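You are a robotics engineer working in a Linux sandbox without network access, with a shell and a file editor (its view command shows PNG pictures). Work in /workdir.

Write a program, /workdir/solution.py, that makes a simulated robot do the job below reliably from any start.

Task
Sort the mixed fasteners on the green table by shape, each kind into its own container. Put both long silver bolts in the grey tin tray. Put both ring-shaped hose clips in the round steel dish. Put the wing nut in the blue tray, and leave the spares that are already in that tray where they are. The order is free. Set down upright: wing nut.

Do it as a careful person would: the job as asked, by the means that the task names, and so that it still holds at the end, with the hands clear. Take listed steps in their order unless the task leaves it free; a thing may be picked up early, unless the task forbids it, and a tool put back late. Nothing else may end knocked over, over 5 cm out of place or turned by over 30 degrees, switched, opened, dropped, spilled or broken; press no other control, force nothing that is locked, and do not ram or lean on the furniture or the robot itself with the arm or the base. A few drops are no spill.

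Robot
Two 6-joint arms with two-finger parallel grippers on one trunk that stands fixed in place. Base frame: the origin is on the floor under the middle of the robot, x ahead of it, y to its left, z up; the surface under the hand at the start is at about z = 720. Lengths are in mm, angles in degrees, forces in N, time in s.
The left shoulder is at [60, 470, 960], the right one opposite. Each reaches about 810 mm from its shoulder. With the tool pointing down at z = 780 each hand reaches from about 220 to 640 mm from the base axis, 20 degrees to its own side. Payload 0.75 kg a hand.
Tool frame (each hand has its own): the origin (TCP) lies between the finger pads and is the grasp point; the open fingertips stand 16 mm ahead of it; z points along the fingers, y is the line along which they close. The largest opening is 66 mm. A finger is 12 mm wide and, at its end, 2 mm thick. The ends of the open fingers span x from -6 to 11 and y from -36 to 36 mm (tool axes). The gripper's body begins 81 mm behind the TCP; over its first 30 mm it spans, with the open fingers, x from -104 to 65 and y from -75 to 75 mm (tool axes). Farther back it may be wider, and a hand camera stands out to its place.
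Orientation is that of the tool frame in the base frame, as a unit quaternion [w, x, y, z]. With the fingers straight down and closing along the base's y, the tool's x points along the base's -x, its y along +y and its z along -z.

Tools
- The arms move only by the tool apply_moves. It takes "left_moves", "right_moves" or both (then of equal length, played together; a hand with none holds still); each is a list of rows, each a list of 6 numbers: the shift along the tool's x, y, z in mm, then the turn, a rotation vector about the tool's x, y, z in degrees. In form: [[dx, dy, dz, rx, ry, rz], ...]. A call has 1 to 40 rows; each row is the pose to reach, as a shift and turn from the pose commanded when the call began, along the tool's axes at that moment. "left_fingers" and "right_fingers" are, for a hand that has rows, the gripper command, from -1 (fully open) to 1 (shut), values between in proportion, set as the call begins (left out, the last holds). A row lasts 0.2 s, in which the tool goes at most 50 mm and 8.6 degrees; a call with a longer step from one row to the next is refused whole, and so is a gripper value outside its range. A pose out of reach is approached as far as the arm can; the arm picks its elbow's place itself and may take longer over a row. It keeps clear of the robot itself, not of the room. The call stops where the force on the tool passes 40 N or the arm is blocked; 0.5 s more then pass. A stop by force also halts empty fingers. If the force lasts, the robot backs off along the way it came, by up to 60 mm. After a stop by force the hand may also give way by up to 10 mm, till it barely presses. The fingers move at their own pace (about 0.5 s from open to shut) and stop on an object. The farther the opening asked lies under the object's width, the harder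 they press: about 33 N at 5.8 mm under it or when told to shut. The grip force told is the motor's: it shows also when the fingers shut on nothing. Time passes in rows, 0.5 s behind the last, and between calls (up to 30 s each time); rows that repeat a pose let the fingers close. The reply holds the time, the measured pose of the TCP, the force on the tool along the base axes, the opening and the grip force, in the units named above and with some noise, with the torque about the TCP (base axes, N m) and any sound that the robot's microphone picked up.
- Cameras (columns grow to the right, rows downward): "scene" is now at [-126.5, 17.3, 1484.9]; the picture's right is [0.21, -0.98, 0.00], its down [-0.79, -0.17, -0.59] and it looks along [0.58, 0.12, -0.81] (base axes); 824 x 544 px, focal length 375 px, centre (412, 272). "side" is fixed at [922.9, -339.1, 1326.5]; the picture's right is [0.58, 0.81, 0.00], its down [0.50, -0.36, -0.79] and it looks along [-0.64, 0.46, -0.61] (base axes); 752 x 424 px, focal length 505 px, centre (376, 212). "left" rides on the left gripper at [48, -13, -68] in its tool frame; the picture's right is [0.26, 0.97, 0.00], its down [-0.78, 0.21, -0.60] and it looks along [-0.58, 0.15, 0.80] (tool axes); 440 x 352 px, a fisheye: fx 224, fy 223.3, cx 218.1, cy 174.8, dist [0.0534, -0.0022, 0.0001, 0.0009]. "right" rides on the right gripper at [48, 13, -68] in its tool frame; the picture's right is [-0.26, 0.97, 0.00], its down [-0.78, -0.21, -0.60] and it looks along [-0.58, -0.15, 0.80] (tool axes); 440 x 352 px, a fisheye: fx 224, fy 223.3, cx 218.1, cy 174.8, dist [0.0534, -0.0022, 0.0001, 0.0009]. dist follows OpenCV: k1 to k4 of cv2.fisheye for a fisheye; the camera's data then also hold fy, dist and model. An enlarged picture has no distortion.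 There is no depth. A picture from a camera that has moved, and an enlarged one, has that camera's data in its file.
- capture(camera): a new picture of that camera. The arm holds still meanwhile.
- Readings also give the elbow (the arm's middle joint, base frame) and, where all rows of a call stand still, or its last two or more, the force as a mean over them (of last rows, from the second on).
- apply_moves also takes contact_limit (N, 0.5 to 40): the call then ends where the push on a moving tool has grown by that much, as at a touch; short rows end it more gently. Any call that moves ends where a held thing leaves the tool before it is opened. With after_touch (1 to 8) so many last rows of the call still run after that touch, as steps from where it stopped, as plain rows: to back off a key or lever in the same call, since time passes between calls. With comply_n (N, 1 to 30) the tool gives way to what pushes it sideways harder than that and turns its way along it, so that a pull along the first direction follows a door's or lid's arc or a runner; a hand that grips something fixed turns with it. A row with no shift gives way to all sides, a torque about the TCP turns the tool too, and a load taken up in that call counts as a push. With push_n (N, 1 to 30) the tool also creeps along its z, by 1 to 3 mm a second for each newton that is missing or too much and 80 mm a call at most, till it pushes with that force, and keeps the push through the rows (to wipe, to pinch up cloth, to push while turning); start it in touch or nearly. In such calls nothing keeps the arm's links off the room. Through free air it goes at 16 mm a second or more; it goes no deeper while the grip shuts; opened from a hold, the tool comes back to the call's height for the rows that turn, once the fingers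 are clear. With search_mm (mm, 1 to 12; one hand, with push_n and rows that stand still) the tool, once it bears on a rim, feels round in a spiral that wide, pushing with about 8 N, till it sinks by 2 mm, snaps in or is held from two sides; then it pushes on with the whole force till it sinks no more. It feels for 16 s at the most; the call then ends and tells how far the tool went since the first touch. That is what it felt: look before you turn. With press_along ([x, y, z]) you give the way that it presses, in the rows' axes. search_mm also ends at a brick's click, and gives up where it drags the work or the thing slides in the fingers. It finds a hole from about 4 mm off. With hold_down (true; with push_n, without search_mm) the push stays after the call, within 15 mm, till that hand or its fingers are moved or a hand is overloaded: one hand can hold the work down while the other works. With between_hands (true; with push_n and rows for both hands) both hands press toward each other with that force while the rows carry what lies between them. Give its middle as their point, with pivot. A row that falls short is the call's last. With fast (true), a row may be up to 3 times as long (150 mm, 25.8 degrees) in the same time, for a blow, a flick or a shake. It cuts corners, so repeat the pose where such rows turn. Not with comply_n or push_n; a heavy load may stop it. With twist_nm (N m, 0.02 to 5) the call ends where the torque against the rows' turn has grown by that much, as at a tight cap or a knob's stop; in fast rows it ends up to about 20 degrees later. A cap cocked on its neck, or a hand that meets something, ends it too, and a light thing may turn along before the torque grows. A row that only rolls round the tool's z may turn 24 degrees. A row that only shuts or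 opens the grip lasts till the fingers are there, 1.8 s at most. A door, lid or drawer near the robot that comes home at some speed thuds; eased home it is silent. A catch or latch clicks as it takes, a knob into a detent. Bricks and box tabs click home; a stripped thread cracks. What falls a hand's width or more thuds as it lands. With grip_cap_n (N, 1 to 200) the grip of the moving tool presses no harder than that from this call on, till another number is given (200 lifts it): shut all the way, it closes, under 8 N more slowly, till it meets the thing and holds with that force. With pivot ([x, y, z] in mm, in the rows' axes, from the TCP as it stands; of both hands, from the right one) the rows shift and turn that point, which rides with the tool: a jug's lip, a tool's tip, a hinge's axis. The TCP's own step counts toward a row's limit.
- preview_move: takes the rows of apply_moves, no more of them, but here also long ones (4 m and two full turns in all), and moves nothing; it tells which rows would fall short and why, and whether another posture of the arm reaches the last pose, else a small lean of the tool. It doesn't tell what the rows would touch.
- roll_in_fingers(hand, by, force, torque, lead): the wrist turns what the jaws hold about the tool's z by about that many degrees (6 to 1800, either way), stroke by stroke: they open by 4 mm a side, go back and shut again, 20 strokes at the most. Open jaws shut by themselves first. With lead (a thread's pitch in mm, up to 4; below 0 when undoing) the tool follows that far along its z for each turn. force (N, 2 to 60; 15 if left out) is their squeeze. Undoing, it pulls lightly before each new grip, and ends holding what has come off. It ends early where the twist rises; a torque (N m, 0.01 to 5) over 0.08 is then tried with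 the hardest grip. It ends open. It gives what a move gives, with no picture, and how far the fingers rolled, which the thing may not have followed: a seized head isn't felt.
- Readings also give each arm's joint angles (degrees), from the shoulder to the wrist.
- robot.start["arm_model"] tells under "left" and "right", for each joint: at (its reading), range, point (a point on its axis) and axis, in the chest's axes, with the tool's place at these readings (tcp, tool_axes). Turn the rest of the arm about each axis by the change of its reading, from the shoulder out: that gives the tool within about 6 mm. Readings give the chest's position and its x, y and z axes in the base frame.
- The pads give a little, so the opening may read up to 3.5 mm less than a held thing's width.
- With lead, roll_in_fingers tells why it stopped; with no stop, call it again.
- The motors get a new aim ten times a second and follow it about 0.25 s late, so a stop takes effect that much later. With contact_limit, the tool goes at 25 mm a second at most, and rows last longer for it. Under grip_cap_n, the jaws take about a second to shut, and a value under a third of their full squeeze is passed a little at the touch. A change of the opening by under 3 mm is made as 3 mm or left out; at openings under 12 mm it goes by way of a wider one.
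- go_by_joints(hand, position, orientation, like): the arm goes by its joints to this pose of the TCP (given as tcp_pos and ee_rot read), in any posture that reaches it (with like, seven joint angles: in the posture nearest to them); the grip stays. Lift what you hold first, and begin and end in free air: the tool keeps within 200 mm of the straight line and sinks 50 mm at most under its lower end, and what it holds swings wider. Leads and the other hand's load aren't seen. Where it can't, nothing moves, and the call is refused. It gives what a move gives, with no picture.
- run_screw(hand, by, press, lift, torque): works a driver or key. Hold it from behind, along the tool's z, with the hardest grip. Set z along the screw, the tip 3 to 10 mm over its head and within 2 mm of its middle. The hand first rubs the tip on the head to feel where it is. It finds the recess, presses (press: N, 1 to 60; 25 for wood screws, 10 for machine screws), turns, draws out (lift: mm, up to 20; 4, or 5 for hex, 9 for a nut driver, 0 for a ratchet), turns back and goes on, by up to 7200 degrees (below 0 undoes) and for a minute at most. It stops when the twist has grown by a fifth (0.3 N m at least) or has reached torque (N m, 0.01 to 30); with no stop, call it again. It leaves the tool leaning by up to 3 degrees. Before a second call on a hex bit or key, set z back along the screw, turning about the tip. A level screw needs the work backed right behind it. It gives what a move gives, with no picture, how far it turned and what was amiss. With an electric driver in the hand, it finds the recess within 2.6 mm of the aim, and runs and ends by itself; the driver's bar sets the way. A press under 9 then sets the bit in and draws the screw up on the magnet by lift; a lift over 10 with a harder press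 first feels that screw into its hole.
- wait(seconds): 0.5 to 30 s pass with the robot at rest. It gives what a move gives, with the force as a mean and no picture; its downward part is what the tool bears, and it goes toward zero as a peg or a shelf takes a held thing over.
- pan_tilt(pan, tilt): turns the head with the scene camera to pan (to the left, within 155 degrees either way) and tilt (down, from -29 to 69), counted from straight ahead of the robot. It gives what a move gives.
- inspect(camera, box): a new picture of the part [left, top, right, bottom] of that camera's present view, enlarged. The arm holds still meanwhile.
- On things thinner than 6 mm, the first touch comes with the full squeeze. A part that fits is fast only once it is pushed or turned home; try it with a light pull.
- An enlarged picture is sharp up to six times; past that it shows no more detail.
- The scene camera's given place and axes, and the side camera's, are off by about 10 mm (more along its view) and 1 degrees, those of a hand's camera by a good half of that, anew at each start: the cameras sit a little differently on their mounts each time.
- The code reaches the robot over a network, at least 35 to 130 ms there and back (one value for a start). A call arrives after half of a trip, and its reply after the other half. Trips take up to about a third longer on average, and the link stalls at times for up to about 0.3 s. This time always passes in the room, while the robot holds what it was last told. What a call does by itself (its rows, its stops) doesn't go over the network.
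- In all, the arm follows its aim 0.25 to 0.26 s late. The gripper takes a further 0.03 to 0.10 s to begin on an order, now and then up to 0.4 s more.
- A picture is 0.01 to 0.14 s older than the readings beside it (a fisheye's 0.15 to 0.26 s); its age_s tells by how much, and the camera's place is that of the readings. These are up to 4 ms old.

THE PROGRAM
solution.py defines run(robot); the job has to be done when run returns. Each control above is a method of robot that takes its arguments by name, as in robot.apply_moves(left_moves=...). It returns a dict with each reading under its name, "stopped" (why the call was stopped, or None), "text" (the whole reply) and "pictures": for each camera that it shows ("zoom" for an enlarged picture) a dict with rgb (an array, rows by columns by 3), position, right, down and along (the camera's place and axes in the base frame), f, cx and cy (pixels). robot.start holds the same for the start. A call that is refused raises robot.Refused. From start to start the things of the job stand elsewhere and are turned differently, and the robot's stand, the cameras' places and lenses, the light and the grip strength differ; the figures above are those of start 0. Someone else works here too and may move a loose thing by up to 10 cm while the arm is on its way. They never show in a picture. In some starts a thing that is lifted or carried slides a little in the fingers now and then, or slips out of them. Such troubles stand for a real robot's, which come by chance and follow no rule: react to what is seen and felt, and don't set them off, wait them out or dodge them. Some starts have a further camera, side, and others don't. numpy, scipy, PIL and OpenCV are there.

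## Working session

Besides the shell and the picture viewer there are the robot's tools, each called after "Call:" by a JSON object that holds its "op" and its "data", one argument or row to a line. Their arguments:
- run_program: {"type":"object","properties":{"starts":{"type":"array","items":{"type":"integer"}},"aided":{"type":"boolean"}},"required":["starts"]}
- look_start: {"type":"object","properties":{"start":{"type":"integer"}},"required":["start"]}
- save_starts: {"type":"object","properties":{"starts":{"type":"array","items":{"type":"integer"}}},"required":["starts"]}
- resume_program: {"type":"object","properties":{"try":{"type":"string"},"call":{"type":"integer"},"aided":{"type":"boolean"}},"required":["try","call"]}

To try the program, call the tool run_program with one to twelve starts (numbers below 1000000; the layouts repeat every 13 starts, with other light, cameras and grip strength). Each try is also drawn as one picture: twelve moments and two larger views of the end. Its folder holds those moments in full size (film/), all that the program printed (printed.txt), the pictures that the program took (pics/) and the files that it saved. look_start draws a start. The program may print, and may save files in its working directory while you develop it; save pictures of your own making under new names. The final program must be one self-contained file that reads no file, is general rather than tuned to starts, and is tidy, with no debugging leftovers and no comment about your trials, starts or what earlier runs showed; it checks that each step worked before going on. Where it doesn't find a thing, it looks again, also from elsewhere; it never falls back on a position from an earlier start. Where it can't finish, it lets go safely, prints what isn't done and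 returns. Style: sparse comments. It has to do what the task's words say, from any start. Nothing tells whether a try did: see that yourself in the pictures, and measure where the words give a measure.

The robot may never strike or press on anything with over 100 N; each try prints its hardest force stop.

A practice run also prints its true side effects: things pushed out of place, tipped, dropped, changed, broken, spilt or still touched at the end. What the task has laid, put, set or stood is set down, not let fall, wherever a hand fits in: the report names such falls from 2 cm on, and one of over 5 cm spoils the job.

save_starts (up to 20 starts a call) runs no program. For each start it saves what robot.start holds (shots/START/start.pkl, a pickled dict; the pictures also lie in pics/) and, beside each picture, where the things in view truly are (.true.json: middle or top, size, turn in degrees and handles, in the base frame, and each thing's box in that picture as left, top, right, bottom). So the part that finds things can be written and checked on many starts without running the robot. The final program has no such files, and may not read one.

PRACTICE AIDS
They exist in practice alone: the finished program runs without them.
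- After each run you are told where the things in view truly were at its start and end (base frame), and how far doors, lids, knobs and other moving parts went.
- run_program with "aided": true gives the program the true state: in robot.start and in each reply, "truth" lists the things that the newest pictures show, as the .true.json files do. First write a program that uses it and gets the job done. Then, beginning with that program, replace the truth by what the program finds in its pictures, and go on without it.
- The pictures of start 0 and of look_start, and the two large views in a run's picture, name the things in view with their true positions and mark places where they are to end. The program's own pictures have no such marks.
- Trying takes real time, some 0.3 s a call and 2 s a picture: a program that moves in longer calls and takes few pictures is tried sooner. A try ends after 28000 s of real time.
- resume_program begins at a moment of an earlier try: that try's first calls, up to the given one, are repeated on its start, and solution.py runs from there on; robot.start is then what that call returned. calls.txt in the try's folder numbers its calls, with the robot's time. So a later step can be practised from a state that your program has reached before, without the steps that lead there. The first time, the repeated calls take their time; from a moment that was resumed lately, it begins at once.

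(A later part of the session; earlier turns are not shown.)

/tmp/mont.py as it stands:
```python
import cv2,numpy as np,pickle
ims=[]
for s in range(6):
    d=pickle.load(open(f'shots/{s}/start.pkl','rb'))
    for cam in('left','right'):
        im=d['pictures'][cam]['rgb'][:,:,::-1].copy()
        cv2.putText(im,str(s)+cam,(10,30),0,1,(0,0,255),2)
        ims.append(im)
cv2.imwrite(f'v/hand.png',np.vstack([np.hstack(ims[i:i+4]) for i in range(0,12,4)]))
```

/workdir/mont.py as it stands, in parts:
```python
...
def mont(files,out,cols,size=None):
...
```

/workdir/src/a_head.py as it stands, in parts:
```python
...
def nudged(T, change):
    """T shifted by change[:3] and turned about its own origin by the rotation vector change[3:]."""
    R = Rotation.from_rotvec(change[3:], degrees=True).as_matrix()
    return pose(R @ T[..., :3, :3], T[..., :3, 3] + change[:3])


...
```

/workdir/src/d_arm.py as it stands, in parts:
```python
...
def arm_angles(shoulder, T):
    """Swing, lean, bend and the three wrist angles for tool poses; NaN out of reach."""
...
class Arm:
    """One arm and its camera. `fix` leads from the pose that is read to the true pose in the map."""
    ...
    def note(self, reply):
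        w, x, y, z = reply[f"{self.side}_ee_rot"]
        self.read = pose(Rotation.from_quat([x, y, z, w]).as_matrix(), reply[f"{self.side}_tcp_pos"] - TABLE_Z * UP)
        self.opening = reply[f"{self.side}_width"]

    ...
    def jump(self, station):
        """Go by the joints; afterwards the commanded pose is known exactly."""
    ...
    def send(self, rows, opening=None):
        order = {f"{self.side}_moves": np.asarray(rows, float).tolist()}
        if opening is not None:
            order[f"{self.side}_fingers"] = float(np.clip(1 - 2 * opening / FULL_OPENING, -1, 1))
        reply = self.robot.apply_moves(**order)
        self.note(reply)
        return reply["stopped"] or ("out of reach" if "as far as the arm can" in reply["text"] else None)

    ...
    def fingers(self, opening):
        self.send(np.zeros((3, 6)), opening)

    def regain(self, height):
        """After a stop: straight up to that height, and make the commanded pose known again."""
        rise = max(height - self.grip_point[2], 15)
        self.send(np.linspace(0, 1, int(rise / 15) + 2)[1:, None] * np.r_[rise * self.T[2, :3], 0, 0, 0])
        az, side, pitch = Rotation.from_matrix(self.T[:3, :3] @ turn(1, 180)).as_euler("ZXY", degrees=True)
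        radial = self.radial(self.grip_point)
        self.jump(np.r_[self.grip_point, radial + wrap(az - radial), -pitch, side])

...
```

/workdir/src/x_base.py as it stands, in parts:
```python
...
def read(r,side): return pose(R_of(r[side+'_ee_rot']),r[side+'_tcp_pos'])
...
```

```bash
cd /workdir && ls runs/007_start0 && cut -c1-230 runs/007_start0/dev.txt | head -110
```

```text
calls.txt
dev.pkl
dev.txt
film
film.png
pics
printed.txt
solution.py
   fingers 66.0 ->66.0
   fingers 66.0 ->66.0
cal [(array([-2.7, -1.6, -0.2,  0.2,  0.8, -2. ]), array([ 1.3, -2.2,  5.5])), (array([-6.1, -0.9,  2.5,  2.9,  1.3, -4.7]), array([-5.7, -2.4,  3.9]))]
survey 24 t20 [('bolt', array([469.,  31.]), 0.98), ('bolt', array([327.,  61.]), 0.98), ('hose', array([305., 240.]), 0.94), ('hose', array([452.,  98.]), 0.87), ('wing', array([262.,  59.]), 0.99)]
 plan hose clip left 10 [452.  98.   6. -46.   0.   0.] [414. 253.   8. -30.   0.   0.]
   look 27 z60 err [-4.3 -1.3 -9.9] dfix [-0.8 -0.9  1.1  0.1 -0.2 -0. ] w62.0
   look 29 z24 err [-3.8 -0.1 -6.7] dfix [-0.2  0.6 -0.8  0.   0.1 -0. ] w62.0
   look 31 z6 err [-2.3  0.1 -0.7] dfix [-0.1 -0.2  0.2  0.  -0.1  0. ] w62.0
   fingers 0 ->39.8
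   look 36 z62 err [ 3.  -0.7 -1.3] dfix [ 1.  -0.7  0.  -0.3  0.2 -0. ] w39.4
   look 38 z22 err [-0.6  0.6 -1.8] dfix NOREG w39.4
  ! 39 apply_moves stopped in row 6 (left hand): the force on the tool passed its limit at 40 N (the readings are from after the stop); the commanded pose is now the measured one ['stops so far: 1, the hardest at 40 N', 'stopped i
>> the left arm stopped: stopped in row 6 (left hand): the force on the tool passed its limit at 40 N (the readings are from after the stop); the commanded pose is now the measured one; looking again
  ! 40 apply_moves None ['stops so far: 1, the hardest at 40 N']
  ! 41 go_by_joints None ['stops so far: 1, the hardest at 40 N']
  ! 42 go_by_joints None ['stops so far: 1, the hardest at 40 N']
survey 48 t52 [('bolt', array([469.,  31.]), 0.98), ('bolt', array([327.,  61.]), 0.98), ('hose', array([305., 240.]), 0.94), ('wing', array([262.,  59.]), 0.99)]
 plan hose clip left 11 [305. 240.   6. -24.   0.   0.] [448. 223.   8. -40.   0.   0.]
  ! 49 go_by_joints None ['stops so far: 1, the hardest at 40 N']
  ! 50 apply_moves None ['heard: thud', 'stops so far: 1, the hardest at 40 N']
   look 51 z60 err [0.3 0.1 0.2] dfix [ 0.1  0.8  0.2  0.1 -0.1  0. ] w62.3
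>> the hose clip has been moved; looking again
  ! 52 apply_moves None ['stops so far: 1, the hardest at 40 N']
  ! 53 go_by_joints None ['stops so far: 1, the hardest at 40 N']
survey 59 t64 [('bolt', array([468.,  31.]), 0.98), ('bolt', array([327.,  61.]), 0.98), ('hose', array([308., 322.]), 0.93), ('wing', array([262.,  59.]), 0.99)]
 plan hose clip left 13 [308. 322.   6. -50.   0.   0.] [452. 221.   8. -55.   0.   0.]
  ! 60 go_by_joints None ['stops so far: 1, the hardest at 40 N']
  ! 61 apply_moves None ['stops so far: 1, the hardest at 40 N']
   look 62 z60 err [ 1.6 -0.4  0.3] dfix [ 0.4 -0.5 -0.2  0.2  0.1  0. ] w62.3
  ! 63 apply_moves None ['stops so far: 1, the hardest at 40 N']
   look 64 z24 err [ 0.9  1.  -0.4] dfix [ 0.4 -0.2  0.1 -0.   0.1  0. ] w62.3
  ! 65 apply_moves None ['stops so far: 1, the hardest at 40 N']
   look 66 z6 err [-0.9 -0.  -0.4] dfix [-0.3  0.4 -0.2 -0.1  0.2 -0.1] w62.3
  ! 67 apply_moves None ['stops so far: 1, the hardest at 40 N']
   fingers 0 ->40.3
  ! 68 apply_moves None ['stops so far: 1, the hardest at 40 N']
  ! 69 apply_moves None ['stops so far: 1, the hardest at 40 N']
   look 71 z62 err [-2.1 -1.5 -2.3] dfix [-0.9  0.3 -0.1  0.  -0.3  0.4] w40.3
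  ! 72 apply_moves None ['stops so far: 1, the hardest at 40 N']
   look 73 z22 err [-1.7 -1.8 -1.8] dfix NOREG w40.3
  ! 74 apply_moves None ['stops so far: 1, the hardest at 40 N']
   look 75 z7 err [ 2.8  0.2 12.5] dfix NOREG w40.3
  ! 76 apply_moves stopped in row 2 (left hand): the force on the tool passed its limit at 43 N (the readings are from after the stop); the commanded pose is now the measured one ['stops so far: 2, the hardest at 43 N', 'stopped i
>> the left arm stopped: stopped in row 2 (left hand): the force on the tool passed its limit at 43 N (the readings are from after the stop); the commanded pose is now the measured one; looking again
  ! 77 apply_moves None ['stops so far: 2, the hardest at 43 N']
  ! 78 go_by_joints None ['stops so far: 2, the hardest at 43 N']
  ! 79 go_by_joints None ['stops so far: 2, the hardest at 43 N']
survey 85 t94 [('bolt', array([469.,  31.]), 0.98), ('bolt', array([327.,  61.]), 0.98), ('wing', array([262.,  59.]), 0.99)]
 plan bolt right 18 [327.  61.   8. 105.  18.   0.] [ 471. -118.   10.   50.   18.    0.]
  ! 86 go_by_joints None ['stops so far: 2, the hardest at 43 N']
  ! 87 apply_moves None ['stops so far: 2, the hardest at 43 N']
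   look 88 z62 err [-3.8  0.5 -8.6] dfix [ 2.5 -0.   2.5 -1.9  1.9  0.5] w27.1
  ! 89 apply_moves None ['stops so far: 2, the hardest at 43 N']
   look 90 z26 err [-1.9  0.9 -5.8] dfix [ 0.6  0.3  1.1  0.1  0.1 -0. ] w27.1
  ! 91 apply_moves None ['stops so far: 2, the hardest at 43 N']
   look 92 z8 err [-2.   3.  -0.3] dfix [-0.3 -0.  -1.1 -0.1  0.1  0. ] w27.5
  ! 93 apply_moves stopped in row 1 (right hand): the force on the tool passed its limit at 40 N (the readings are from after the stop); the commanded pose is now the measured one ['stops so far: 3, the hardest at 43 N', 'stopped 
   fingers 0 ->19.1
  ! 94 apply_moves None ['stops so far: 3, the hardest at 43 N']
   fingers 27 ->27.1
>> the fingers did not get the bolt; looking again
  ! 95 apply_moves None ['stops so far: 3, the hardest at 43 N']
  ! 96 go_by_joints None ['stops so far: 3, the hardest at 43 N']
survey 102 t112 [('bolt', array([468.,  31.]), 0.98), ('bolt', array([324.,  62.]), 0.98), ('wing', array([262.,  59.]), 0.99)]
 plan bolt right 14 [324.  62.   7. 102.  10.   0.] [ 471. -118.    9.   50.   10.    0.]
  ! 103 go_by_joints None ['stops so far: 3, the hardest at 43 N']
  ! 104 apply_moves None ['stops so far: 3, the hardest at 43 N']
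   look 105 z61 err [ 1.  -1.  -3.8] dfix [ 0.1  0.8  1.7  0.6 -0.3 -0.1] w27.3
  ! 106 apply_moves None ['stops so far: 3, the hardest at 43 N']
   look 107 z25 err [-1.1  2.  -4.8] dfix [-1.  -0.9 -1.5 -0.3  0.  -0.1] w27.3
  ! 108 apply_moves None ['stops so far: 3, the hardest at 43 N']
   look 109 z7 err [ 0.   0.3 -0. ] dfix [-0.2  0.2 -0.5  0.   0.  -0.1] w27.3
  ! 110 apply_moves None ['stops so far: 3, the hardest at 43 N']
   fingers 0 ->8.4
  ! 111 apply_moves None ['stops so far: 3, the hardest at 43 N']
  ! 112 apply_moves None ['stops so far: 3, the hardest at 43 N']
   look 114 z62 err [-1.2 -1.5 -6.2] dfix [-0.3 -2.4 -2.1  2.  -1.3 -0. ] w8.4
  ! 115 apply_moves None ['stops so far: 3, the hardest at 43 N']
   look 116 z22 err [1.  0.1 0.9] dfix NOREG w8.4
  ! 117 apply_moves None ['stops so far: 3, the hardest at 43 N']
   look 118 z7 err [-0.1  0.3  1.5] dfix NOREG w8.4
  ! 119 apply_moves None ['stops so far: 3, the hardest at 43 N']
   fingers 20 ->20.2
  ! 120 apply_moves None ['stops so far: 3, the hardest at 43 N']
  ! 121 apply_moves None ['stops so far: 3, the hardest at 43 N']
   look 122 z62 err [-1.   1.2 -5. ] dfix [ 0.1  0.2 -0.   0.  -0.   0. ] w40.3
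  ! 123 apply_moves None ['stops so far: 3, the hardest at 43 N']
  ! 124 go_by_joints None ['stops so far: 3, the hardest at 43 N']
survey 130 t142 [('bolt', array([469.,  31.]), 0.98), ('wing', array([262.,  59.]), 0.99)]
 plan wing nut left 26 [ 262.   59.    8. -145.   18.    0.] [588. 107.  10. -30.  18.   0.]
  ! 131 go_by_joints None ['stops so far: 3, the hardest at 43 N']
  ! 132 apply_moves None ['stops so far: 3, the hardest at 43 N']
   look 133 z62 err [-2.2 -0.6 -6.5] dfix [ 0.8  1.4 -0.6  0.2 -1.1 -0.4] w40.3
  ! 134 apply_moves None ['stops so far: 3, the hardest at 43 N']
   look 135 z26 err [-0.7 -0.7 -5.3] dfix NOREG w40.3
  ! 136 apply_moves None ['stops so far: 3, the hardest at 43 N']
   look 137 z8 err [ 0.8  0.5 -0.2] dfix NOREG w39.8
>> the wing nut is not between the fingers; looking again
  ! 138 apply_moves None ['stops so far: 3, the hardest at 43 N']
  ! 139 go_by_joints None ['stops so far: 3, the hardest at 43 N']
survey 145 t157 [('bolt', array([469.,  31.]), 0.98), ('wing', array([262.,  56.]), 0.67)]
 plan bolt right 30 [469.  31.   9.  -0.  10.  22.] [ 422. -103.    9.   30.   10.    0.]
  ! 146 go_by_joints None ['stops so far: 3, the hardest at 43 N']
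  ! 147 apply_moves None ['stops so far: 3, the hardest at 43 N']
   look 148 z63 err [-0.2  0.6  0.5] dfix [ 0.1 -0.1  1.9  0.4 -0.2  0.3] w27.3
  ! 149 apply_moves None ['stops so far: 3, the hardest at 43 N']
   look 150 z27 err [-1.8 -2.  -5.1] dfix [ 0.1  0.3 -0.5  0.1 -0.  -0. ] w27.3
  ! 151 apply_moves None ['stops so far: 3, the hardest at 43 N']
   look 152 z9 err [-0.  -0.8  2.4] dfix [-0.2  0.1  0.2 -0.1 -0.   0.1] w27.5
  ! 153 apply_moves None ['stops so far: 3, the hardest at 43 N']
```

```bash
cd /workdir && sed -n 30,42p runs/007_start0/calls.txt | cut -c1-600; ls runs/007_start0/pics | head -80 | tr '\n' ' '; cat runs/007_start0/printed.txt | head -30 | cut -c1-250
```

```text
30 37.7 s apply_moves
31 37.8 s inspect
32 39.5 s apply_moves
33 41.0 s apply_moves
34 42.8 s apply_moves
35 42.8 s inspect
36 42.9 s capture
37 45.3 s apply_moves
38 45.3 s inspect
39 47.3 s apply_moves
40 49.5 s apply_moves
41 50.3 s go_by_joints
42 51.9 s go_by_joints
000_left.json 000_left.png 000_right.json 000_right.png 000_scene.json 000_scene.png 000_side.json 000_side.png 004_scene.json 004_scene.png 005_zoom.json 005_zoom.png 006_zoom.json 006_zoom.png 007_zoom.json 007_zoom.png 008_zoom.json 008_zoom.png 009_zoom.json 009_zoom.png 010_zoom.json 010_zoom.png 013_left.json 013_left.png 018_right.json 018_right.png 021_zoom.json 021_zoom.png 022_zoom.json 022_zoom.png 023_zoom.json 023_zoom.png 024_zoom.json 024_zoom.png 025_zoom.json 025_zoom.png 026_zoom.json 026_zoom.png 030_zoom.json 030_zoom.png 032_zoom.json 032_zoom.png 035_zoom.json 035_zoom.png 040_zoom.json 040_zoom.png 041_left.json 041_left.png 043_zoom.json 043_zoom.png 049_zoom.json 049_zoom.png 050_zoom.json 050_zoom.png 051_zoom.json 051_zoom.png 052_zoom.json 052_zoom.png 053_zoom.json 053_zoom.png 054_zoom.json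 054_zoom.png 058_zoom.json 058_zoom.png 061_zoom.json 061_zoom.png 062_zoom.json 062_zoom.png 063_zoom.json 063_zoom.png 064_zoom.json 064_zoom.png 065_zoom.json 065_zoom.png 067_zoom.json 067_zoom.png 071_zoom.json 071_zoom.png 073_zoom.json 073_zoom.png the left arm stopped: stopped in row 6 (left hand): the force on the tool passed its limit at 40 N (the readings are from after the stop); the commanded pose is now the measured one; looking again
the hose clip has been moved; looking again
the left arm stopped: stopped in row 2 (left hand): the force on the tool passed its limit at 43 N (the readings are from after the stop); the commanded pose is now the measured one; looking again
the fingers did not get the bolt; looking again
the wing nut is not between the fingers; looking again
the right arm stopped: stopped in row 6 (right hand): the force on the tool passed its limit at 40 N (the readings are from after the stop); the commanded pose is now the measured one; looking again
the right arm stopped: stopped in row 2 (right hand): the force on the tool passed its limit at 40 N (the readings are from after the stop); the commanded pose is now the measured one; looking again
the right arm stopped: stopped in row 5 (right hand): the force on the tool passed its limit at 40 N (the readings are from after the stop); the commanded pose is now the measured one; looking again
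the right arm stopped: stopped in row 6 (right hand): the force on the tool passed its limit at 40 N (the readings are from after the stop); the commanded pose is now the measured one; looking again
the right arm stopped: stopped in row 5 (right hand): the force on the tool passed its limit at 40 N (the readings are from after the stop); the commanded pose is now the measured one; looking again
the right arm stopped: stopped in row 6 (right hand): the force on the tool passed its limit at 40 N (the readings are from after the stop); the commanded pose is now the measured one; looking again
the right arm stopped: stopped in row 6 (right hand): the force on the tool passed its limit at 40 N (the readings are from after the stop); the commanded pose is now the measured one; looking again
the right arm stopped: stopped in row 5 (right hand): the force on the tool passed its limit at 40 N (the readings are from after the stop); the commanded pose is now the measured one; looking again
the right arm stopped: stopped in row 5 (right hand): the force on the tool passed its limit at 40 N (the readings are from after the stop); the commanded pose is now the measured one; looking again
the right arm stopped: stopped in row 6 (right hand): the force on the tool passed its limit at 40 N (the readings are from after the stop); the commanded pose is now the measured one; looking again
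the right arm stopped: stopped in row 5 (right hand): the force on the tool passed its limit at 40 N (the readings are from after the stop); the commanded pose is now the measured one; looking again
the right arm stopped: stopped in row 6 (right hand): the force on the tool passed its limit at 40 N (the readings are from after the stop); the commanded pose is now the measured one; looking again
the right arm stopped: stopped in row 5 (right hand): the force on the tool passed its limit at 40 N (the readings are from after the stop); the commanded pose is now the measured one; looking again
the right arm stopped: stopped in row 6 (right hand): the force on the tool passed its limit at 40 N (the readings are from after the stop); the commanded pose is now the measured one; looking again
the right arm stopped: stopped in row 6 (right hand): the force on the tool passed its limit at 40 N (the readings are from after the stop); the commanded pose is now the measured one; looking again
the right arm stopped: stopped in row 5 (right hand): the force on the tool passed its limit at 40 N (the readings are from after the stop); the commanded pose is now the measured one; looking again
Traceback (most recent call last):
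  File "solution.py", line 1278, in run
    open('dev.txt','w').write('\n'.join(OUT)+'\n'); pickle.dump(LOG,open('dev.pkl','wb'))
                                                    ~~~~~~~~~~~^^^^^^^^^^^^^^^^^^^^^^^^^^
_pickle.PicklingError: Can't pickle <class '<run_path>.Thing'>: import of module '<run_path>' failed
```

```bash
cd /workdir && grep -v "^  ! .* None" runs/007_start0/dev.txt | cut -c1-150 | sed -n 72,140p; cat mont.py; cat t_common.py
```

```text
>> the right arm stopped: stopped in row 2 (right hand): the force on the tool passed its limit at 40 N (the readings are from after the stop); the co
survey 187 t201 [('bolt', array([468.,  31.]), 0.98), ('wing', array([262.,  56.]), 0.66)]
 plan bolt right 31 [468.  31.   9.   0.  10.  22.] [ 422. -103.    9.   30.   10.    0.]
   look 190 z63 err [ -1.7  -0.6 -11.6] dfix [-0.9  0.7 -0.5 -0.1 -0.4 -0.2] w27.3
   look 192 z27 err [-1.1 -1.3 -6. ] dfix [ 0.2 -0.1  0.3  0.   0.1 -0. ] w27.3
   look 194 z9 err [-0.1  0.3  2.5] dfix [-0.1 -0.2 -0.1  0.1 -0.1  0. ] w27.5
   look 196 z7 err [0.9 1.9 5. ] dfix [-0.4  0.2  0.1 -0.   0.1  0.1] w27.5
  ! 197 apply_moves stopped in row 5 (right hand): the force on the tool passed its limit at 40 N (the readings are from after the stop); the commande
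>> the right arm stopped: stopped in row 5 (right hand): the force on the tool passed its limit at 40 N (the readings are from after the stop); the co
survey 206 t222 [('bolt', array([469.,  31.]), 0.98), ('wing', array([262.,  56.]), 0.66)]
 plan bolt right 32 [469.  31.  10.  -0.  18.  22.] [ 426. -101.   10.   20.   18.    0.]
   look 209 z64 err [-1.2 -0.6 -5. ] dfix [ 0.  -0.3 -0.3  0.3 -0.   0.2] w27.3
   look 211 z28 err [-1.3 -1.3 -4.6] dfix [ 0.2  0.   0.1  0.  -0.1 -0. ] w27.3
   look 213 z10 err [0.2 0.6 2.6] dfix [ 0.1  0.3 -0.1  0.1  0.   0.1] w27.5
   look 215 z7 err [0.6 2.1 5.2] dfix [-0.  -0.1 -0.   0.2  0.2  0.1] w27.5
   look 217 z5 err [0.7 1.9 7.8] dfix [-0.3 -0.1  0.  -0.1 -0.2 -0. ] w27.9
  ! 218 apply_moves stopped in row 6 (right hand): the force on the tool passed its limit at 40 N (the readings are from after the stop); the commande
>> the right arm stopped: stopped in row 6 (right hand): the force on the tool passed its limit at 40 N (the readings are from after the stop); the co
survey 227 t245 [('bolt', array([469.,  31.]), 0.98), ('wing', array([262.,  56.]), 0.67)]
 plan bolt right 32 [469.  31.  10.  -0.  18.  22.] [ 426. -101.   10.   20.   18.    0.]
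   look 230 z64 err [-1.4 -0.8 -9.3] dfix [ 0.2 -0.  -0.2 -0.1 -0.  -0.2] w27.3
   look 232 z28 err [-3.1 -2.4 -7.2] dfix [ 0.   0.  -0.2 -0.1 -0.1 -0.1] w27.3
   look 234 z10 err [-0.3  0.4  2.7] dfix [-0.1 -0.2  0.4  0.   0.2  0.2] w27.5
  ! 235 apply_moves stopped in row 5 (right hand): the force on the tool passed its limit at 40 N (the readings are from after the stop); the commande
>> the right arm stopped: stopped in row 5 (right hand): the force on the tool passed its limit at 40 N (the readings are from after the stop); the co
survey 244 t264 [('bolt', array([468.,  31.]), 0.98), ('wing', array([262.,  56.]), 0.66)]
 plan bolt right 32 [468.  31.  10.   0.  18.  22.] [ 426. -101.   10.   20.   18.    0.]
   look 247 z64 err [ 1.   0.4 -3.7] dfix [ 0.2  0.3 -0.1  0.1  0.  -0.1] w27.3
   look 249 z28 err [ 2.  -0.1 -0.1] dfix [ 0.1 -0.2 -0.1  0.  -0.1  0. ] w27.3
   look 251 z10 err [-0.1  0.3  2.3] dfix NOREG w27.5
   look 253 z8 err [0.5 2.1 5. ] dfix NOREG w27.5
   look 255 z5 err [0.8 1.2 7.6] dfix [-0.3  0.4  0.2  0.1  0.1  0.1] w27.7
  ! 256 apply_moves stopped in row 6 (right hand): the force on the tool passed its limit at 40 N (the readings are from after the stop); the commande
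>> the right arm stopped: stopped in row 6 (right hand): the force on the tool passed its limit at 40 N (the readings are from after the stop); the co
survey 265 t287 [('bolt', array([468.,  31.]), 0.98), ('wing', array([262.,  56.]), 0.67)]
 plan bolt right 32 [468.  31.  10.   0.  18.  22.] [ 426. -101.   10.   20.   18.    0.]
   look 268 z64 err [-0.7 -1.3 -9.8] dfix [ 0.2  0.  -0.1 -0.2 -0.  -0.2] w27.3
   look 270 z28 err [-0.5 -0.2 -2.4] dfix [ 0.  -0.3 -0.2  0.1 -0.   0.1] w27.3
   look 272 z10 err [-0.1  1.   2.6] dfix [-0.2 -0.1  0.3 -0.   0.1  0.1] w27.5
   look 274 z7 err [1.3 2.7 5.2] dfix [-0.3 -0.3 -0.   0.1  0.   0. ] w27.5
   look 276 z5 err [2.1 3.3 7.8] dfix [ 0.2  0.4 -0.1  0.1 -0.   0. ] w27.5
  ! 277 apply_moves stopped in row 6 (right hand): the force on the tool passed its limit at 40 N (the readings are from after the stop); the commande
>> the right arm stopped: stopped in row 6 (right hand): the force on the tool passed its limit at 40 N (the readings are from after the stop); the co
survey 286 t309 [('bolt', array([468.,  31.]), 0.98), ('wing', array([262.,  56.]), 0.67)]
 plan bolt right 32 [468.  31.  10.   0.  18.  22.] [ 426. -101.   10.   20.   18.    0.]
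   look 289 z64 err [-0.2 -1.5 -8.1] dfix [ 0.1 -0.1  0.1 -0.2 -0.1 -0.2] w27.3
   look 291 z28 err [-0.6 -1.4 -5.3] dfix [-0.1  0.2  0.  -0.  -0.  -0. ] w27.3
   look 293 z10 err [-0.2  0.3  2.8] dfix NOREG w27.5
   look 295 z7 err [1.5 1.8 5.6] dfix NOREG w27.5
  ! 296 apply_moves stopped in row 5 (right hand): the force on the tool passed its limit at 40 N (the readings are from after the stop); the commande
>> the right arm stopped: stopped in row 5 (right hand): the force on the tool passed its limit at 40 N (the readings are from after the stop); the co
survey 305 t330 [('bolt', array([469.,  31.]), 0.98), ('wing', array([262.,  56.]), 0.67)]
 plan bolt right 32 [469.  31.  10.  -0.  18.  22.] [ 426. -101.   10.   20.   18.    0.]
   look 308 z64 err [-0.4 -0.5 -4.5] dfix [ 0.2 -0.4 -0.2 -0.   0.   0. ] w27.3
   look 310 z28 err [-0.4 -1.2 -3.5] dfix [ 0.2  0.2 -0.1  0.1  0.   0. ] w27.3
   look 312 z10 err [1.3 0.7 2.4] dfix NOREG w27.5
   look 314 z7 err [0.9 1.5 5.1] dfix [-0.1 -0.1  0.2  0.1  0.1  0.1] w27.5
  ! 315 apply_moves stopped in row 5 (right hand): the force on the tool passed its limit at 40 N (the readings are from after the stop); the commande
>> the right arm stopped: stopped in row 5 (right hand): the force on the tool passed its limit at 40 N (the readings are from after the stop); the co
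survey 324 t350 [('bolt', array([469.,  31.]), 0.98), ('wing', array([262.,  56.]), 0.66)]
 plan bolt right 32 [469.  31.  10.  -0.  10.  30.] [ 422. -103.    9.   30.   10.    0.]
   look 327 z64 err [ 0.2 -1.5 -4.9] dfix [ 0.6 -0.2  0.8 -0.6  0.1 -0.5] w27.3
   look 329 z28 err [-0.9 -2.1 -4.7] dfix [ 0.6  0.  -0.3  0.   0.1 -0. ] w27.3
   look 331 z10 err [0.5 0.5 3.4] dfix [-0.2 -0.6  0.2 -0.1  0.   0.1] w27.5
   look 333 z6 err [2.  2.7 7. ] dfix [ 0.1  0.5  0.   0.2 -0.   0. ] w27.5
  ! 334 apply_moves stopped in row 6 (right hand): the force on the tool passed its limit at 40 N (the readings are from after the stop); the commande
>> the right arm stopped: stopped in row 6 (right hand): the force on the tool passed its limit at 40 N (the readings are from after the stop); the co
survey 343 t371 [('bolt', array([468.,  31.]), 0.98), ('wing', array([262.,  56.]), 0.66)]
 plan bolt right 31 [468.  31.   9.   0.  10.  22.] [ 422. -103.    9.   30.   10.    0.]
import cv2,numpy as np,sys
def mont(files,out,cols,size=None):
    ims=[cv2.imread(f) if isinstance(f,str) else f for f in files]
    h=max(i.shape[0] for i in ims);w=max(i.shape[1] for i in ims)
    o=[]
    for i in ims:
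        c=np.zeros((h,w,3),np.uint8);c[:i.shape[0],:i.shape[1]]=i;o.append(c)
    while len(o)%cols:o.append(np.zeros((h,w,3),np.uint8))
    m=np.vstack([np.hstack(o[i:i+cols]) for i in range(0,len(o),cols)])
    if size: m=cv2.resize(m,None,fx=size,fy=size,interpolation=cv2.INTER_AREA)
    cv2.imwrite(out,m)
if __name__=='__main__': mont(sys.argv[3:],sys.argv[1],int(sys.argv[2]))
import sys,glob,pickle,time
from sol import *
from mont import mont
np.set_printoptions(precision=1,suppress=True,linewidth=200)
NAMES={'tin scrap tray':'tin tray','steel parts dish':'steel dish','blue spares tray':'blue tray'}
def logs(): return sorted(glob.glob('runs/003*/log.pkl')+glob.glob('runs/006*/log.pkl'),key=lambda f:int(f.split('start')[1].split('/')[0])%13)
def tiles_of(log): return [View.of(r) for k,a,r in log if k=='pic' and a[2]=='tile']
def truth_of(log): return [(NAMES.get(t['name'],t['name']),np.array(t['centre']),t.get('yaw')) for t in log[0][2]['truth']]
CAL=pickle.load(open('cal.pkl','rb')) if glob.glob('cal.pkl') else {}
def top_of(f,log):
    top=stitch(tiles_of(log)); tilt,sc=CAL[f]
    top.T=nudged(top.T,np.r_[0,0,0,tilt,0]); top.T[2,3]/=sc
    return top
def truth_map(top,log):
    """truth moved into the map frame by a rigid fit on the containers"""
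    tr=truth_of(log); d={n:c for n,c,y in tr}
    B=np.array([find_container(top,k)[0].at[:2] for k in CONTAINERS]); A=np.array([d[k][:2] for k in CONTAINERS])
    a=(A-A.mean(0))@[1,1j]; b=(B-B.mean(0))@[1,1j]; th=np.angle((b*a.conj()).sum())
    out=[]
    for n,c,y in tr:
        p=((c[:2]-A.mean(0))@[1,1j])*np.exp(1j*th); p=np.array([p.real,p.imag])+B.mean(0)
        y=(y or 0)+np.degrees(th)
        if n=='hose clip': y-=90; p=p-3.5*heading(y)[:2]
        out.append(Thing(n,np.r_[p,0],wrap(y)))
    return out
def bgr(v): return np.ascontiguousarray(np.clip(v.rgb[...,::-1],0,255).astype(np.uint8))
```

```bash
cd /workdir && ls runs/007_start0/pics/*zoom.png | sed -n 13,40p | tr '\n' ' '; python -c "
from mont import mont
import cv2
P='runs/007_start0/pics/'
ims=[cv2.resize(cv2.imread(P+n+'.png'),(400,400)) for n in ['032_zoom','035_zoom','040_zoom','041_left','043_zoom','073_zoom']]
import glob
fs=sorted(glob.glob(P+'0[78]*_zoom.png'));print(fs)
ims+=[cv2.resize(cv2.imread(f),(400,400)) for f in fs[3:5]]
mont(ims,'v/a.png',4)"
```

```text
runs/007_start0/pics/030_zoom.png runs/007_start0/pics/032_zoom.png runs/007_start0/pics/035_zoom.png runs/007_start0/pics/040_zoom.png runs/007_start0/pics/043_zoom.png runs/007_start0/pics/049_zoom.png runs/007_start0/pics/050_zoom.png runs/007_start0/pics/051_zoom.png runs/007_start0/pics/052_zoom.png runs/007_start0/pics/053_zoom.png runs/007_start0/pics/054_zoom.png runs/007_start0/pics/058_zoom.png runs/007_start0/pics/061_zoom.png runs/007_start0/pics/062_zoom.png runs/007_start0/pics/063_zoom.png runs/007_start0/pics/064_zoom.png runs/007_start0/pics/065_zoom.png runs/007_start0/pics/067_zoom.png runs/007_start0/pics/071_zoom.png runs/007_start0/pics/073_zoom.png runs/007_start0/pics/076_zoom.png runs/007_start0/pics/081_zoom.png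 runs/007_start0/pics/084_zoom.png runs/007_start0/pics/086_zoom.png runs/007_start0/pics/092_zoom.png runs/007_start0/pics/093_zoom.png runs/007_start0/pics/094_zoom.png runs/007_start0/pics/095_zoom.png ['runs/007_start0/pics/071_zoom.png', 'runs/007_start0/pics/073_zoom.png', 'runs/007_start0/pics/076_zoom.png', 'runs/007_start0/pics/081_zoom.png', 'runs/007_start0/pics/084_zoom.png', 'runs/007_start0/pics/086_zoom.png']
```

View /workdir/v/a.png

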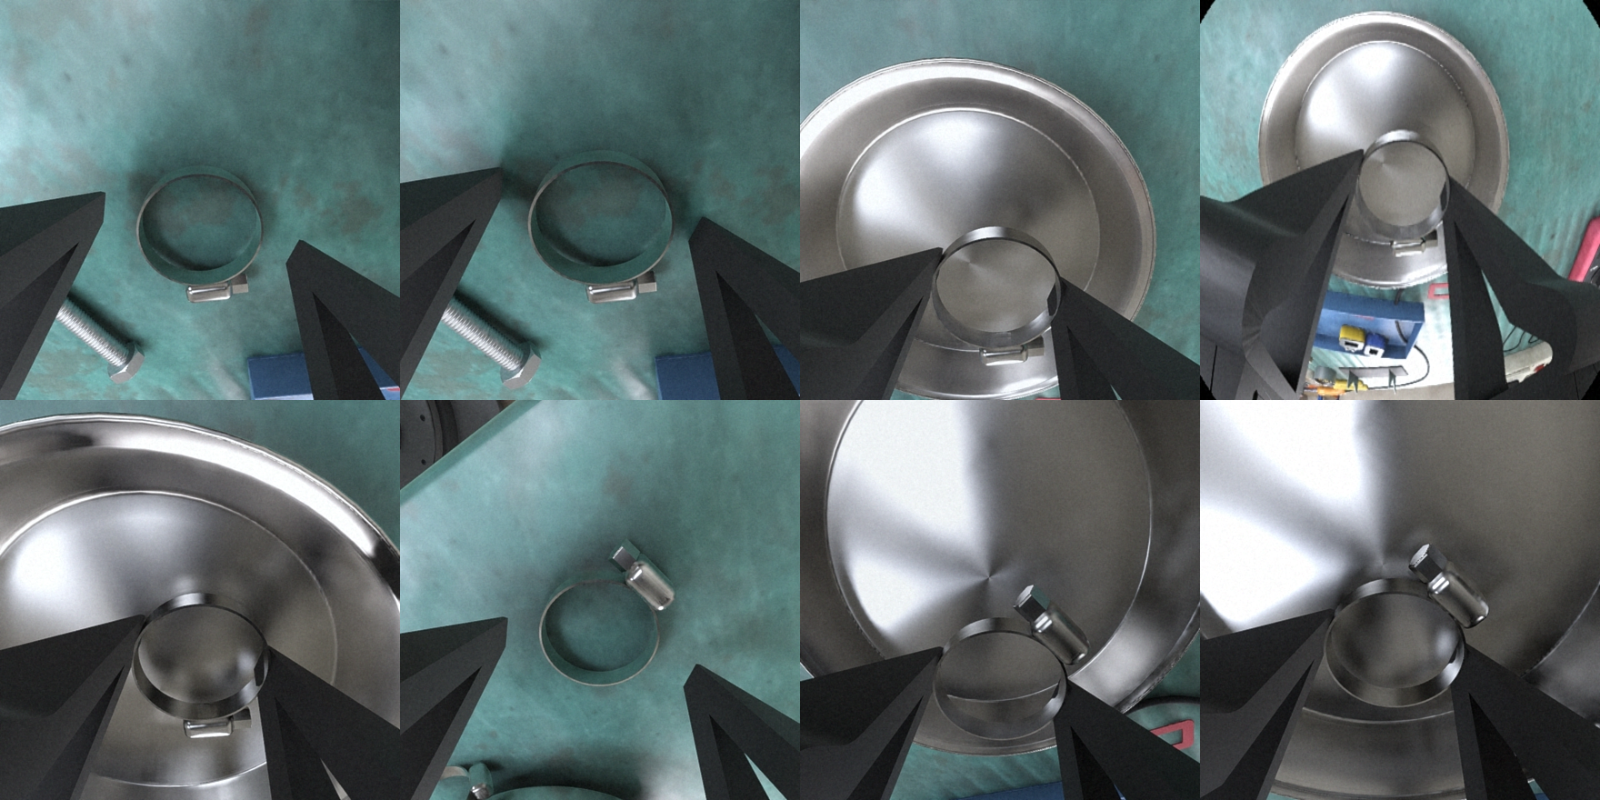

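```bash
cd /workdir && cat build.sh && cat > src/y_exp1.py <<'EOF'

import pickle
np.set_printoptions(precision=1, suppress=True, linewidth=200)
def run(robot):
    out=[]
    def say(*a): out.append(' '.join(str(x) for x in a))
    arms=[Arm(robot,s) for s in ('left','right')]
    for a in arms: a.jump(a.home)
    def rep(a,r,tag,cmd):
        a.note(r); q=arm_angles(a.shoulder,a.read); qc=arm_angles(a.shoulder,cmd)
        say('%-10s'%tag,'cz%6.1f'%cmd[2,3],'d',a.read[:3,3]-cmd[:3,3],'dq',np.array2string(q-qc,precision=2),'F',np.array(r[a.side+'_wrist_force']),(r['stopped'] or '')[:40],'t%.1f'%r['clock'])
    for a,st in ((arms[0],[380,140,130,-45,0,0]),(arms[1],[400,0,130,50,10,0])):
        st=np.array(st,float)
        def down(d,pace,tag,**kw):
            n=int(np.ceil(abs(d)/pace)); v=a.command[2,:3]*-d
            rows=[np.r_[v*(k+1)/n,0,0,0].tolist() for k in range(n)]
            r=robot.apply_moves(**{a.side+'_moves':rows+rows[-1:]},**kw)
            a.command=nudged(a.command,np.r_[0,0,-d,0,0,0]); rep(a,r,tag,a.command); return r
        def wait(s): rep(a,robot.wait(seconds=s),'wait',a.command)
        a.jump(st); a.fingers(27); wait(0.5)
        down(50,35,'50@35'); wait(1); wait(3)
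        down(20,14,'20@14'); wait(1)
        down(14,7,'14@7'); down(10,2.5,'10@2.5'); wait(2)
        for k in range(14):
            r=down(3,3,'3')
            if r['stopped'] or a.read[2,3]-a.command[2,3]>6: break
        a.regain(60); a.jump(st); down(70,14,'70@14'); down(15,5,'15@5')
        r=down(50,5,'climit6',contact_limit=6); say(r['text'][-300:].replace('\n',' | '))
        wait(1)
        a.regain(60); a.jump(st); down(70,14,'70@14'); down(15,5,'15@5')
        r=robot.apply_moves(**{a.side+'_moves':[[0]*6]*15},push_n=2,press_along=(-a.command[2,:3]).tolist()); rep(a,r,'push2',a.command); say(r['text'][-300:].replace('\n',' | '))
        wait(1)
        r=robot.apply_moves(**{a.side+'_moves':[[0]*6]*3,a.side+'_fingers':1}); rep(a,r,'shut',a.command)
        a.regain(100); a.jump(a.home)
    open('dev.txt','w').write('\n'.join(out)+'\n')
EOF
cat src/a_head.py src/b_view.py src/d_arm.py src/y_exp1.py > solution.py
```

```text
#!/bin/bash
# build.sh -> sol.py (clean); build.sh dev -> solution.py with logging; build.sh final -> clean solution.py
cd /workdir; cat src/[a-h]_*.py > sol.py
[ "$1" = dev ] && cat sol.py src/z_dev.py > solution.py
[ "$1" = final ] && cp sol.py solution.py
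python3 -m py_compile sol.py
```

Call:
{"op": "run_program", "data": {
  "starts": [0,26],
  "aided": true
}}

```text
start 0: the program ran to its end; ended at 119 s after 86 calls; force stops 0; side effects: none; picture: runs/008_start0/film.png
truly, at the start (base frame, mm): bolt middle [330.0, 65.0, 729.0], turned -72.0 degrees; tin scrap tray middle [449.0, -108.0, 731.0], turned -15.0 degrees; bolt middle [470.0, 35.0, 729.0], turned 180.0 degrees; hose clip middle [304.0, 246.0, 726.0], turned -118.0 degrees; steel parts dish middle [433.0, 237.0, 741.0], turned 89.0 degrees; hose clip middle [460.0, 100.0, 726.0], turned 65.0 degrees; wing nut middle [265.0, 62.0, 730.0], turned -146.0 degrees; blue spares tray middle [624.0, 133.0, 731.0], turned -114.0 degrees; spark plug middle [582.0, -68.0, 728.0], turned 160.0 degrees; clear glass fuse middle [565.0, -190.0, 723.0], turned 110.0 degrees; blown glass fuse middle [595.0, -150.0, 723.0], turned 55.0 degrees; spare fibre washer middle [589.0, 261.0, 720.0], turned -106.0 degrees; multimeter dial middle [618.0, 485.0, 751.0], turned to -0.0 degrees (shut -48.0, open 48.0); black test probe middle [625.0, 385.0, 725.0], turned -180.0 degrees; copper wire reel middle [653.0, -47.0, 744.0], turned 100.0 degrees; pink multimeter middle [615.0, 485.0, 738.0], turned 90.0 degrees
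truly, at the end (base frame, mm): bolt middle [330.0, 65.0, 729.0], turned -72.0 degrees; tin scrap tray middle [449.0, -108.0, 731.0], turned -15.0 degrees; bolt middle [470.0, 35.0, 729.0], turned 180.0 degrees; hose clip middle [304.0, 246.0, 726.0], turned -118.0 degrees; steel parts dish middle [433.0, 237.0, 741.0], turned 89.0 degrees; hose clip middle [460.0, 100.0, 726.0], turned 65.0 degrees; wing nut middle [265.0, 62.0, 730.0], turned -146.0 degrees; blue spares tray middle [624.0, 133.0, 731.0], turned -114.0 degrees; multimeter dial middle [618.0, 485.0, 751.0], turned to -0.0 degrees (shut -48.0, open 48.0); pliers middle [582.0, -318.0, 728.0], turned 102.0 degrees; pink multimeter middle [615.0, 485.0, 738.0], turned 90.0 degrees; spare fibre washer middle [589.0, 261.0, 720.0], turned -106.0 degrees; black test probe middle [625.0, 385.0, 725.0], turned -180.0 degrees
truly, parts that move: multimeter dial turns from -48 (shut) to 48 (open) degrees: -0 at the start, -0 to -0 on the way, -0 at the end

start 26: the program ran to its end; ended at 121 s after 86 calls; force stops 0; side effects: none; picture: runs/008_start26/film.png
truly, at the start (base frame, mm): bolt middle [330.0, 65.0, 729.0], turned -72.0 degrees; tin scrap tray middle [449.0, -108.0, 731.0], turned -15.0 degrees; bolt middle [470.0, 35.0, 729.0], turned -180.0 degrees; hose clip middle [304.0, 246.0, 726.0], turned -118.0 degrees; steel parts dish middle [433.0, 237.0, 741.0], turned 89.0 degrees; hose clip middle [460.0, 100.0, 726.0], turned 66.0 degrees; wing nut middle [265.0, 62.0, 730.0], turned -146.0 degrees; blue spares tray middle [624.0, 133.0, 731.0], turned -114.0 degrees; spark plug middle [582.0, -67.0, 728.0], turned 160.0 degrees; clear glass fuse middle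 [565.0, -190.0, 723.0], turned 110.0 degrees; blown glass fuse middle [595.0, -150.0, 723.0], turned 55.0 degrees; multimeter dial middle [618.0, 485.0, 751.0], turned to -0.0 degrees (shut -48.0, open 48.0); spare fibre washer middle [589.0, 261.0, 720.0], turned -106.0 degrees; black test probe middle [625.0, 385.0, 725.0], turned -180.0 degrees; pink multimeter middle [615.0, 485.0, 738.0], turned 90.0 degrees; copper wire reel middle [653.0, -47.0, 744.0], turned 100.0 degrees
truly, at the end (base frame, mm): bolt middle [330.0, 65.0, 729.0], turned -72.0 degrees; tin scrap tray middle [449.0, -108.0, 731.0], turned -15.0 degrees; bolt middle [470.0, 35.0, 729.0], turned -180.0 degrees; hose clip middle [304.0, 246.0, 726.0], turned -118.0 degrees; steel parts dish middle [450.0, 308.0, 741.0], turned 81.0 degrees; hose clip middle [460.0, 100.0, 726.0], turned 66.0 degrees; wing nut middle [265.0, 62.0, 730.0], turned -146.0 degrees; blue spares tray middle [624.0, 133.0, 731.0], turned -114.0 degrees; multimeter dial middle [618.0, 485.0, 751.0], turned to -0.0 degrees (shut -48.0, open 48.0); pliers middle [582.0, -317.0, 728.0], turned 102.0 degrees; pink multimeter middle [615.0, 485.0, 738.0], turned 90.0 degrees; spare fibre washer middle [589.0, 261.0, 720.0], turned -106.0 degrees; black test probe middle [625.0, 385.0, 725.0], turned -180.0 degrees
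truly, parts that move: multimeter dial turns from -48 (shut) to 48 (open) degrees: -0 at the start, -0 to -0 on the way, -0 at the end
```

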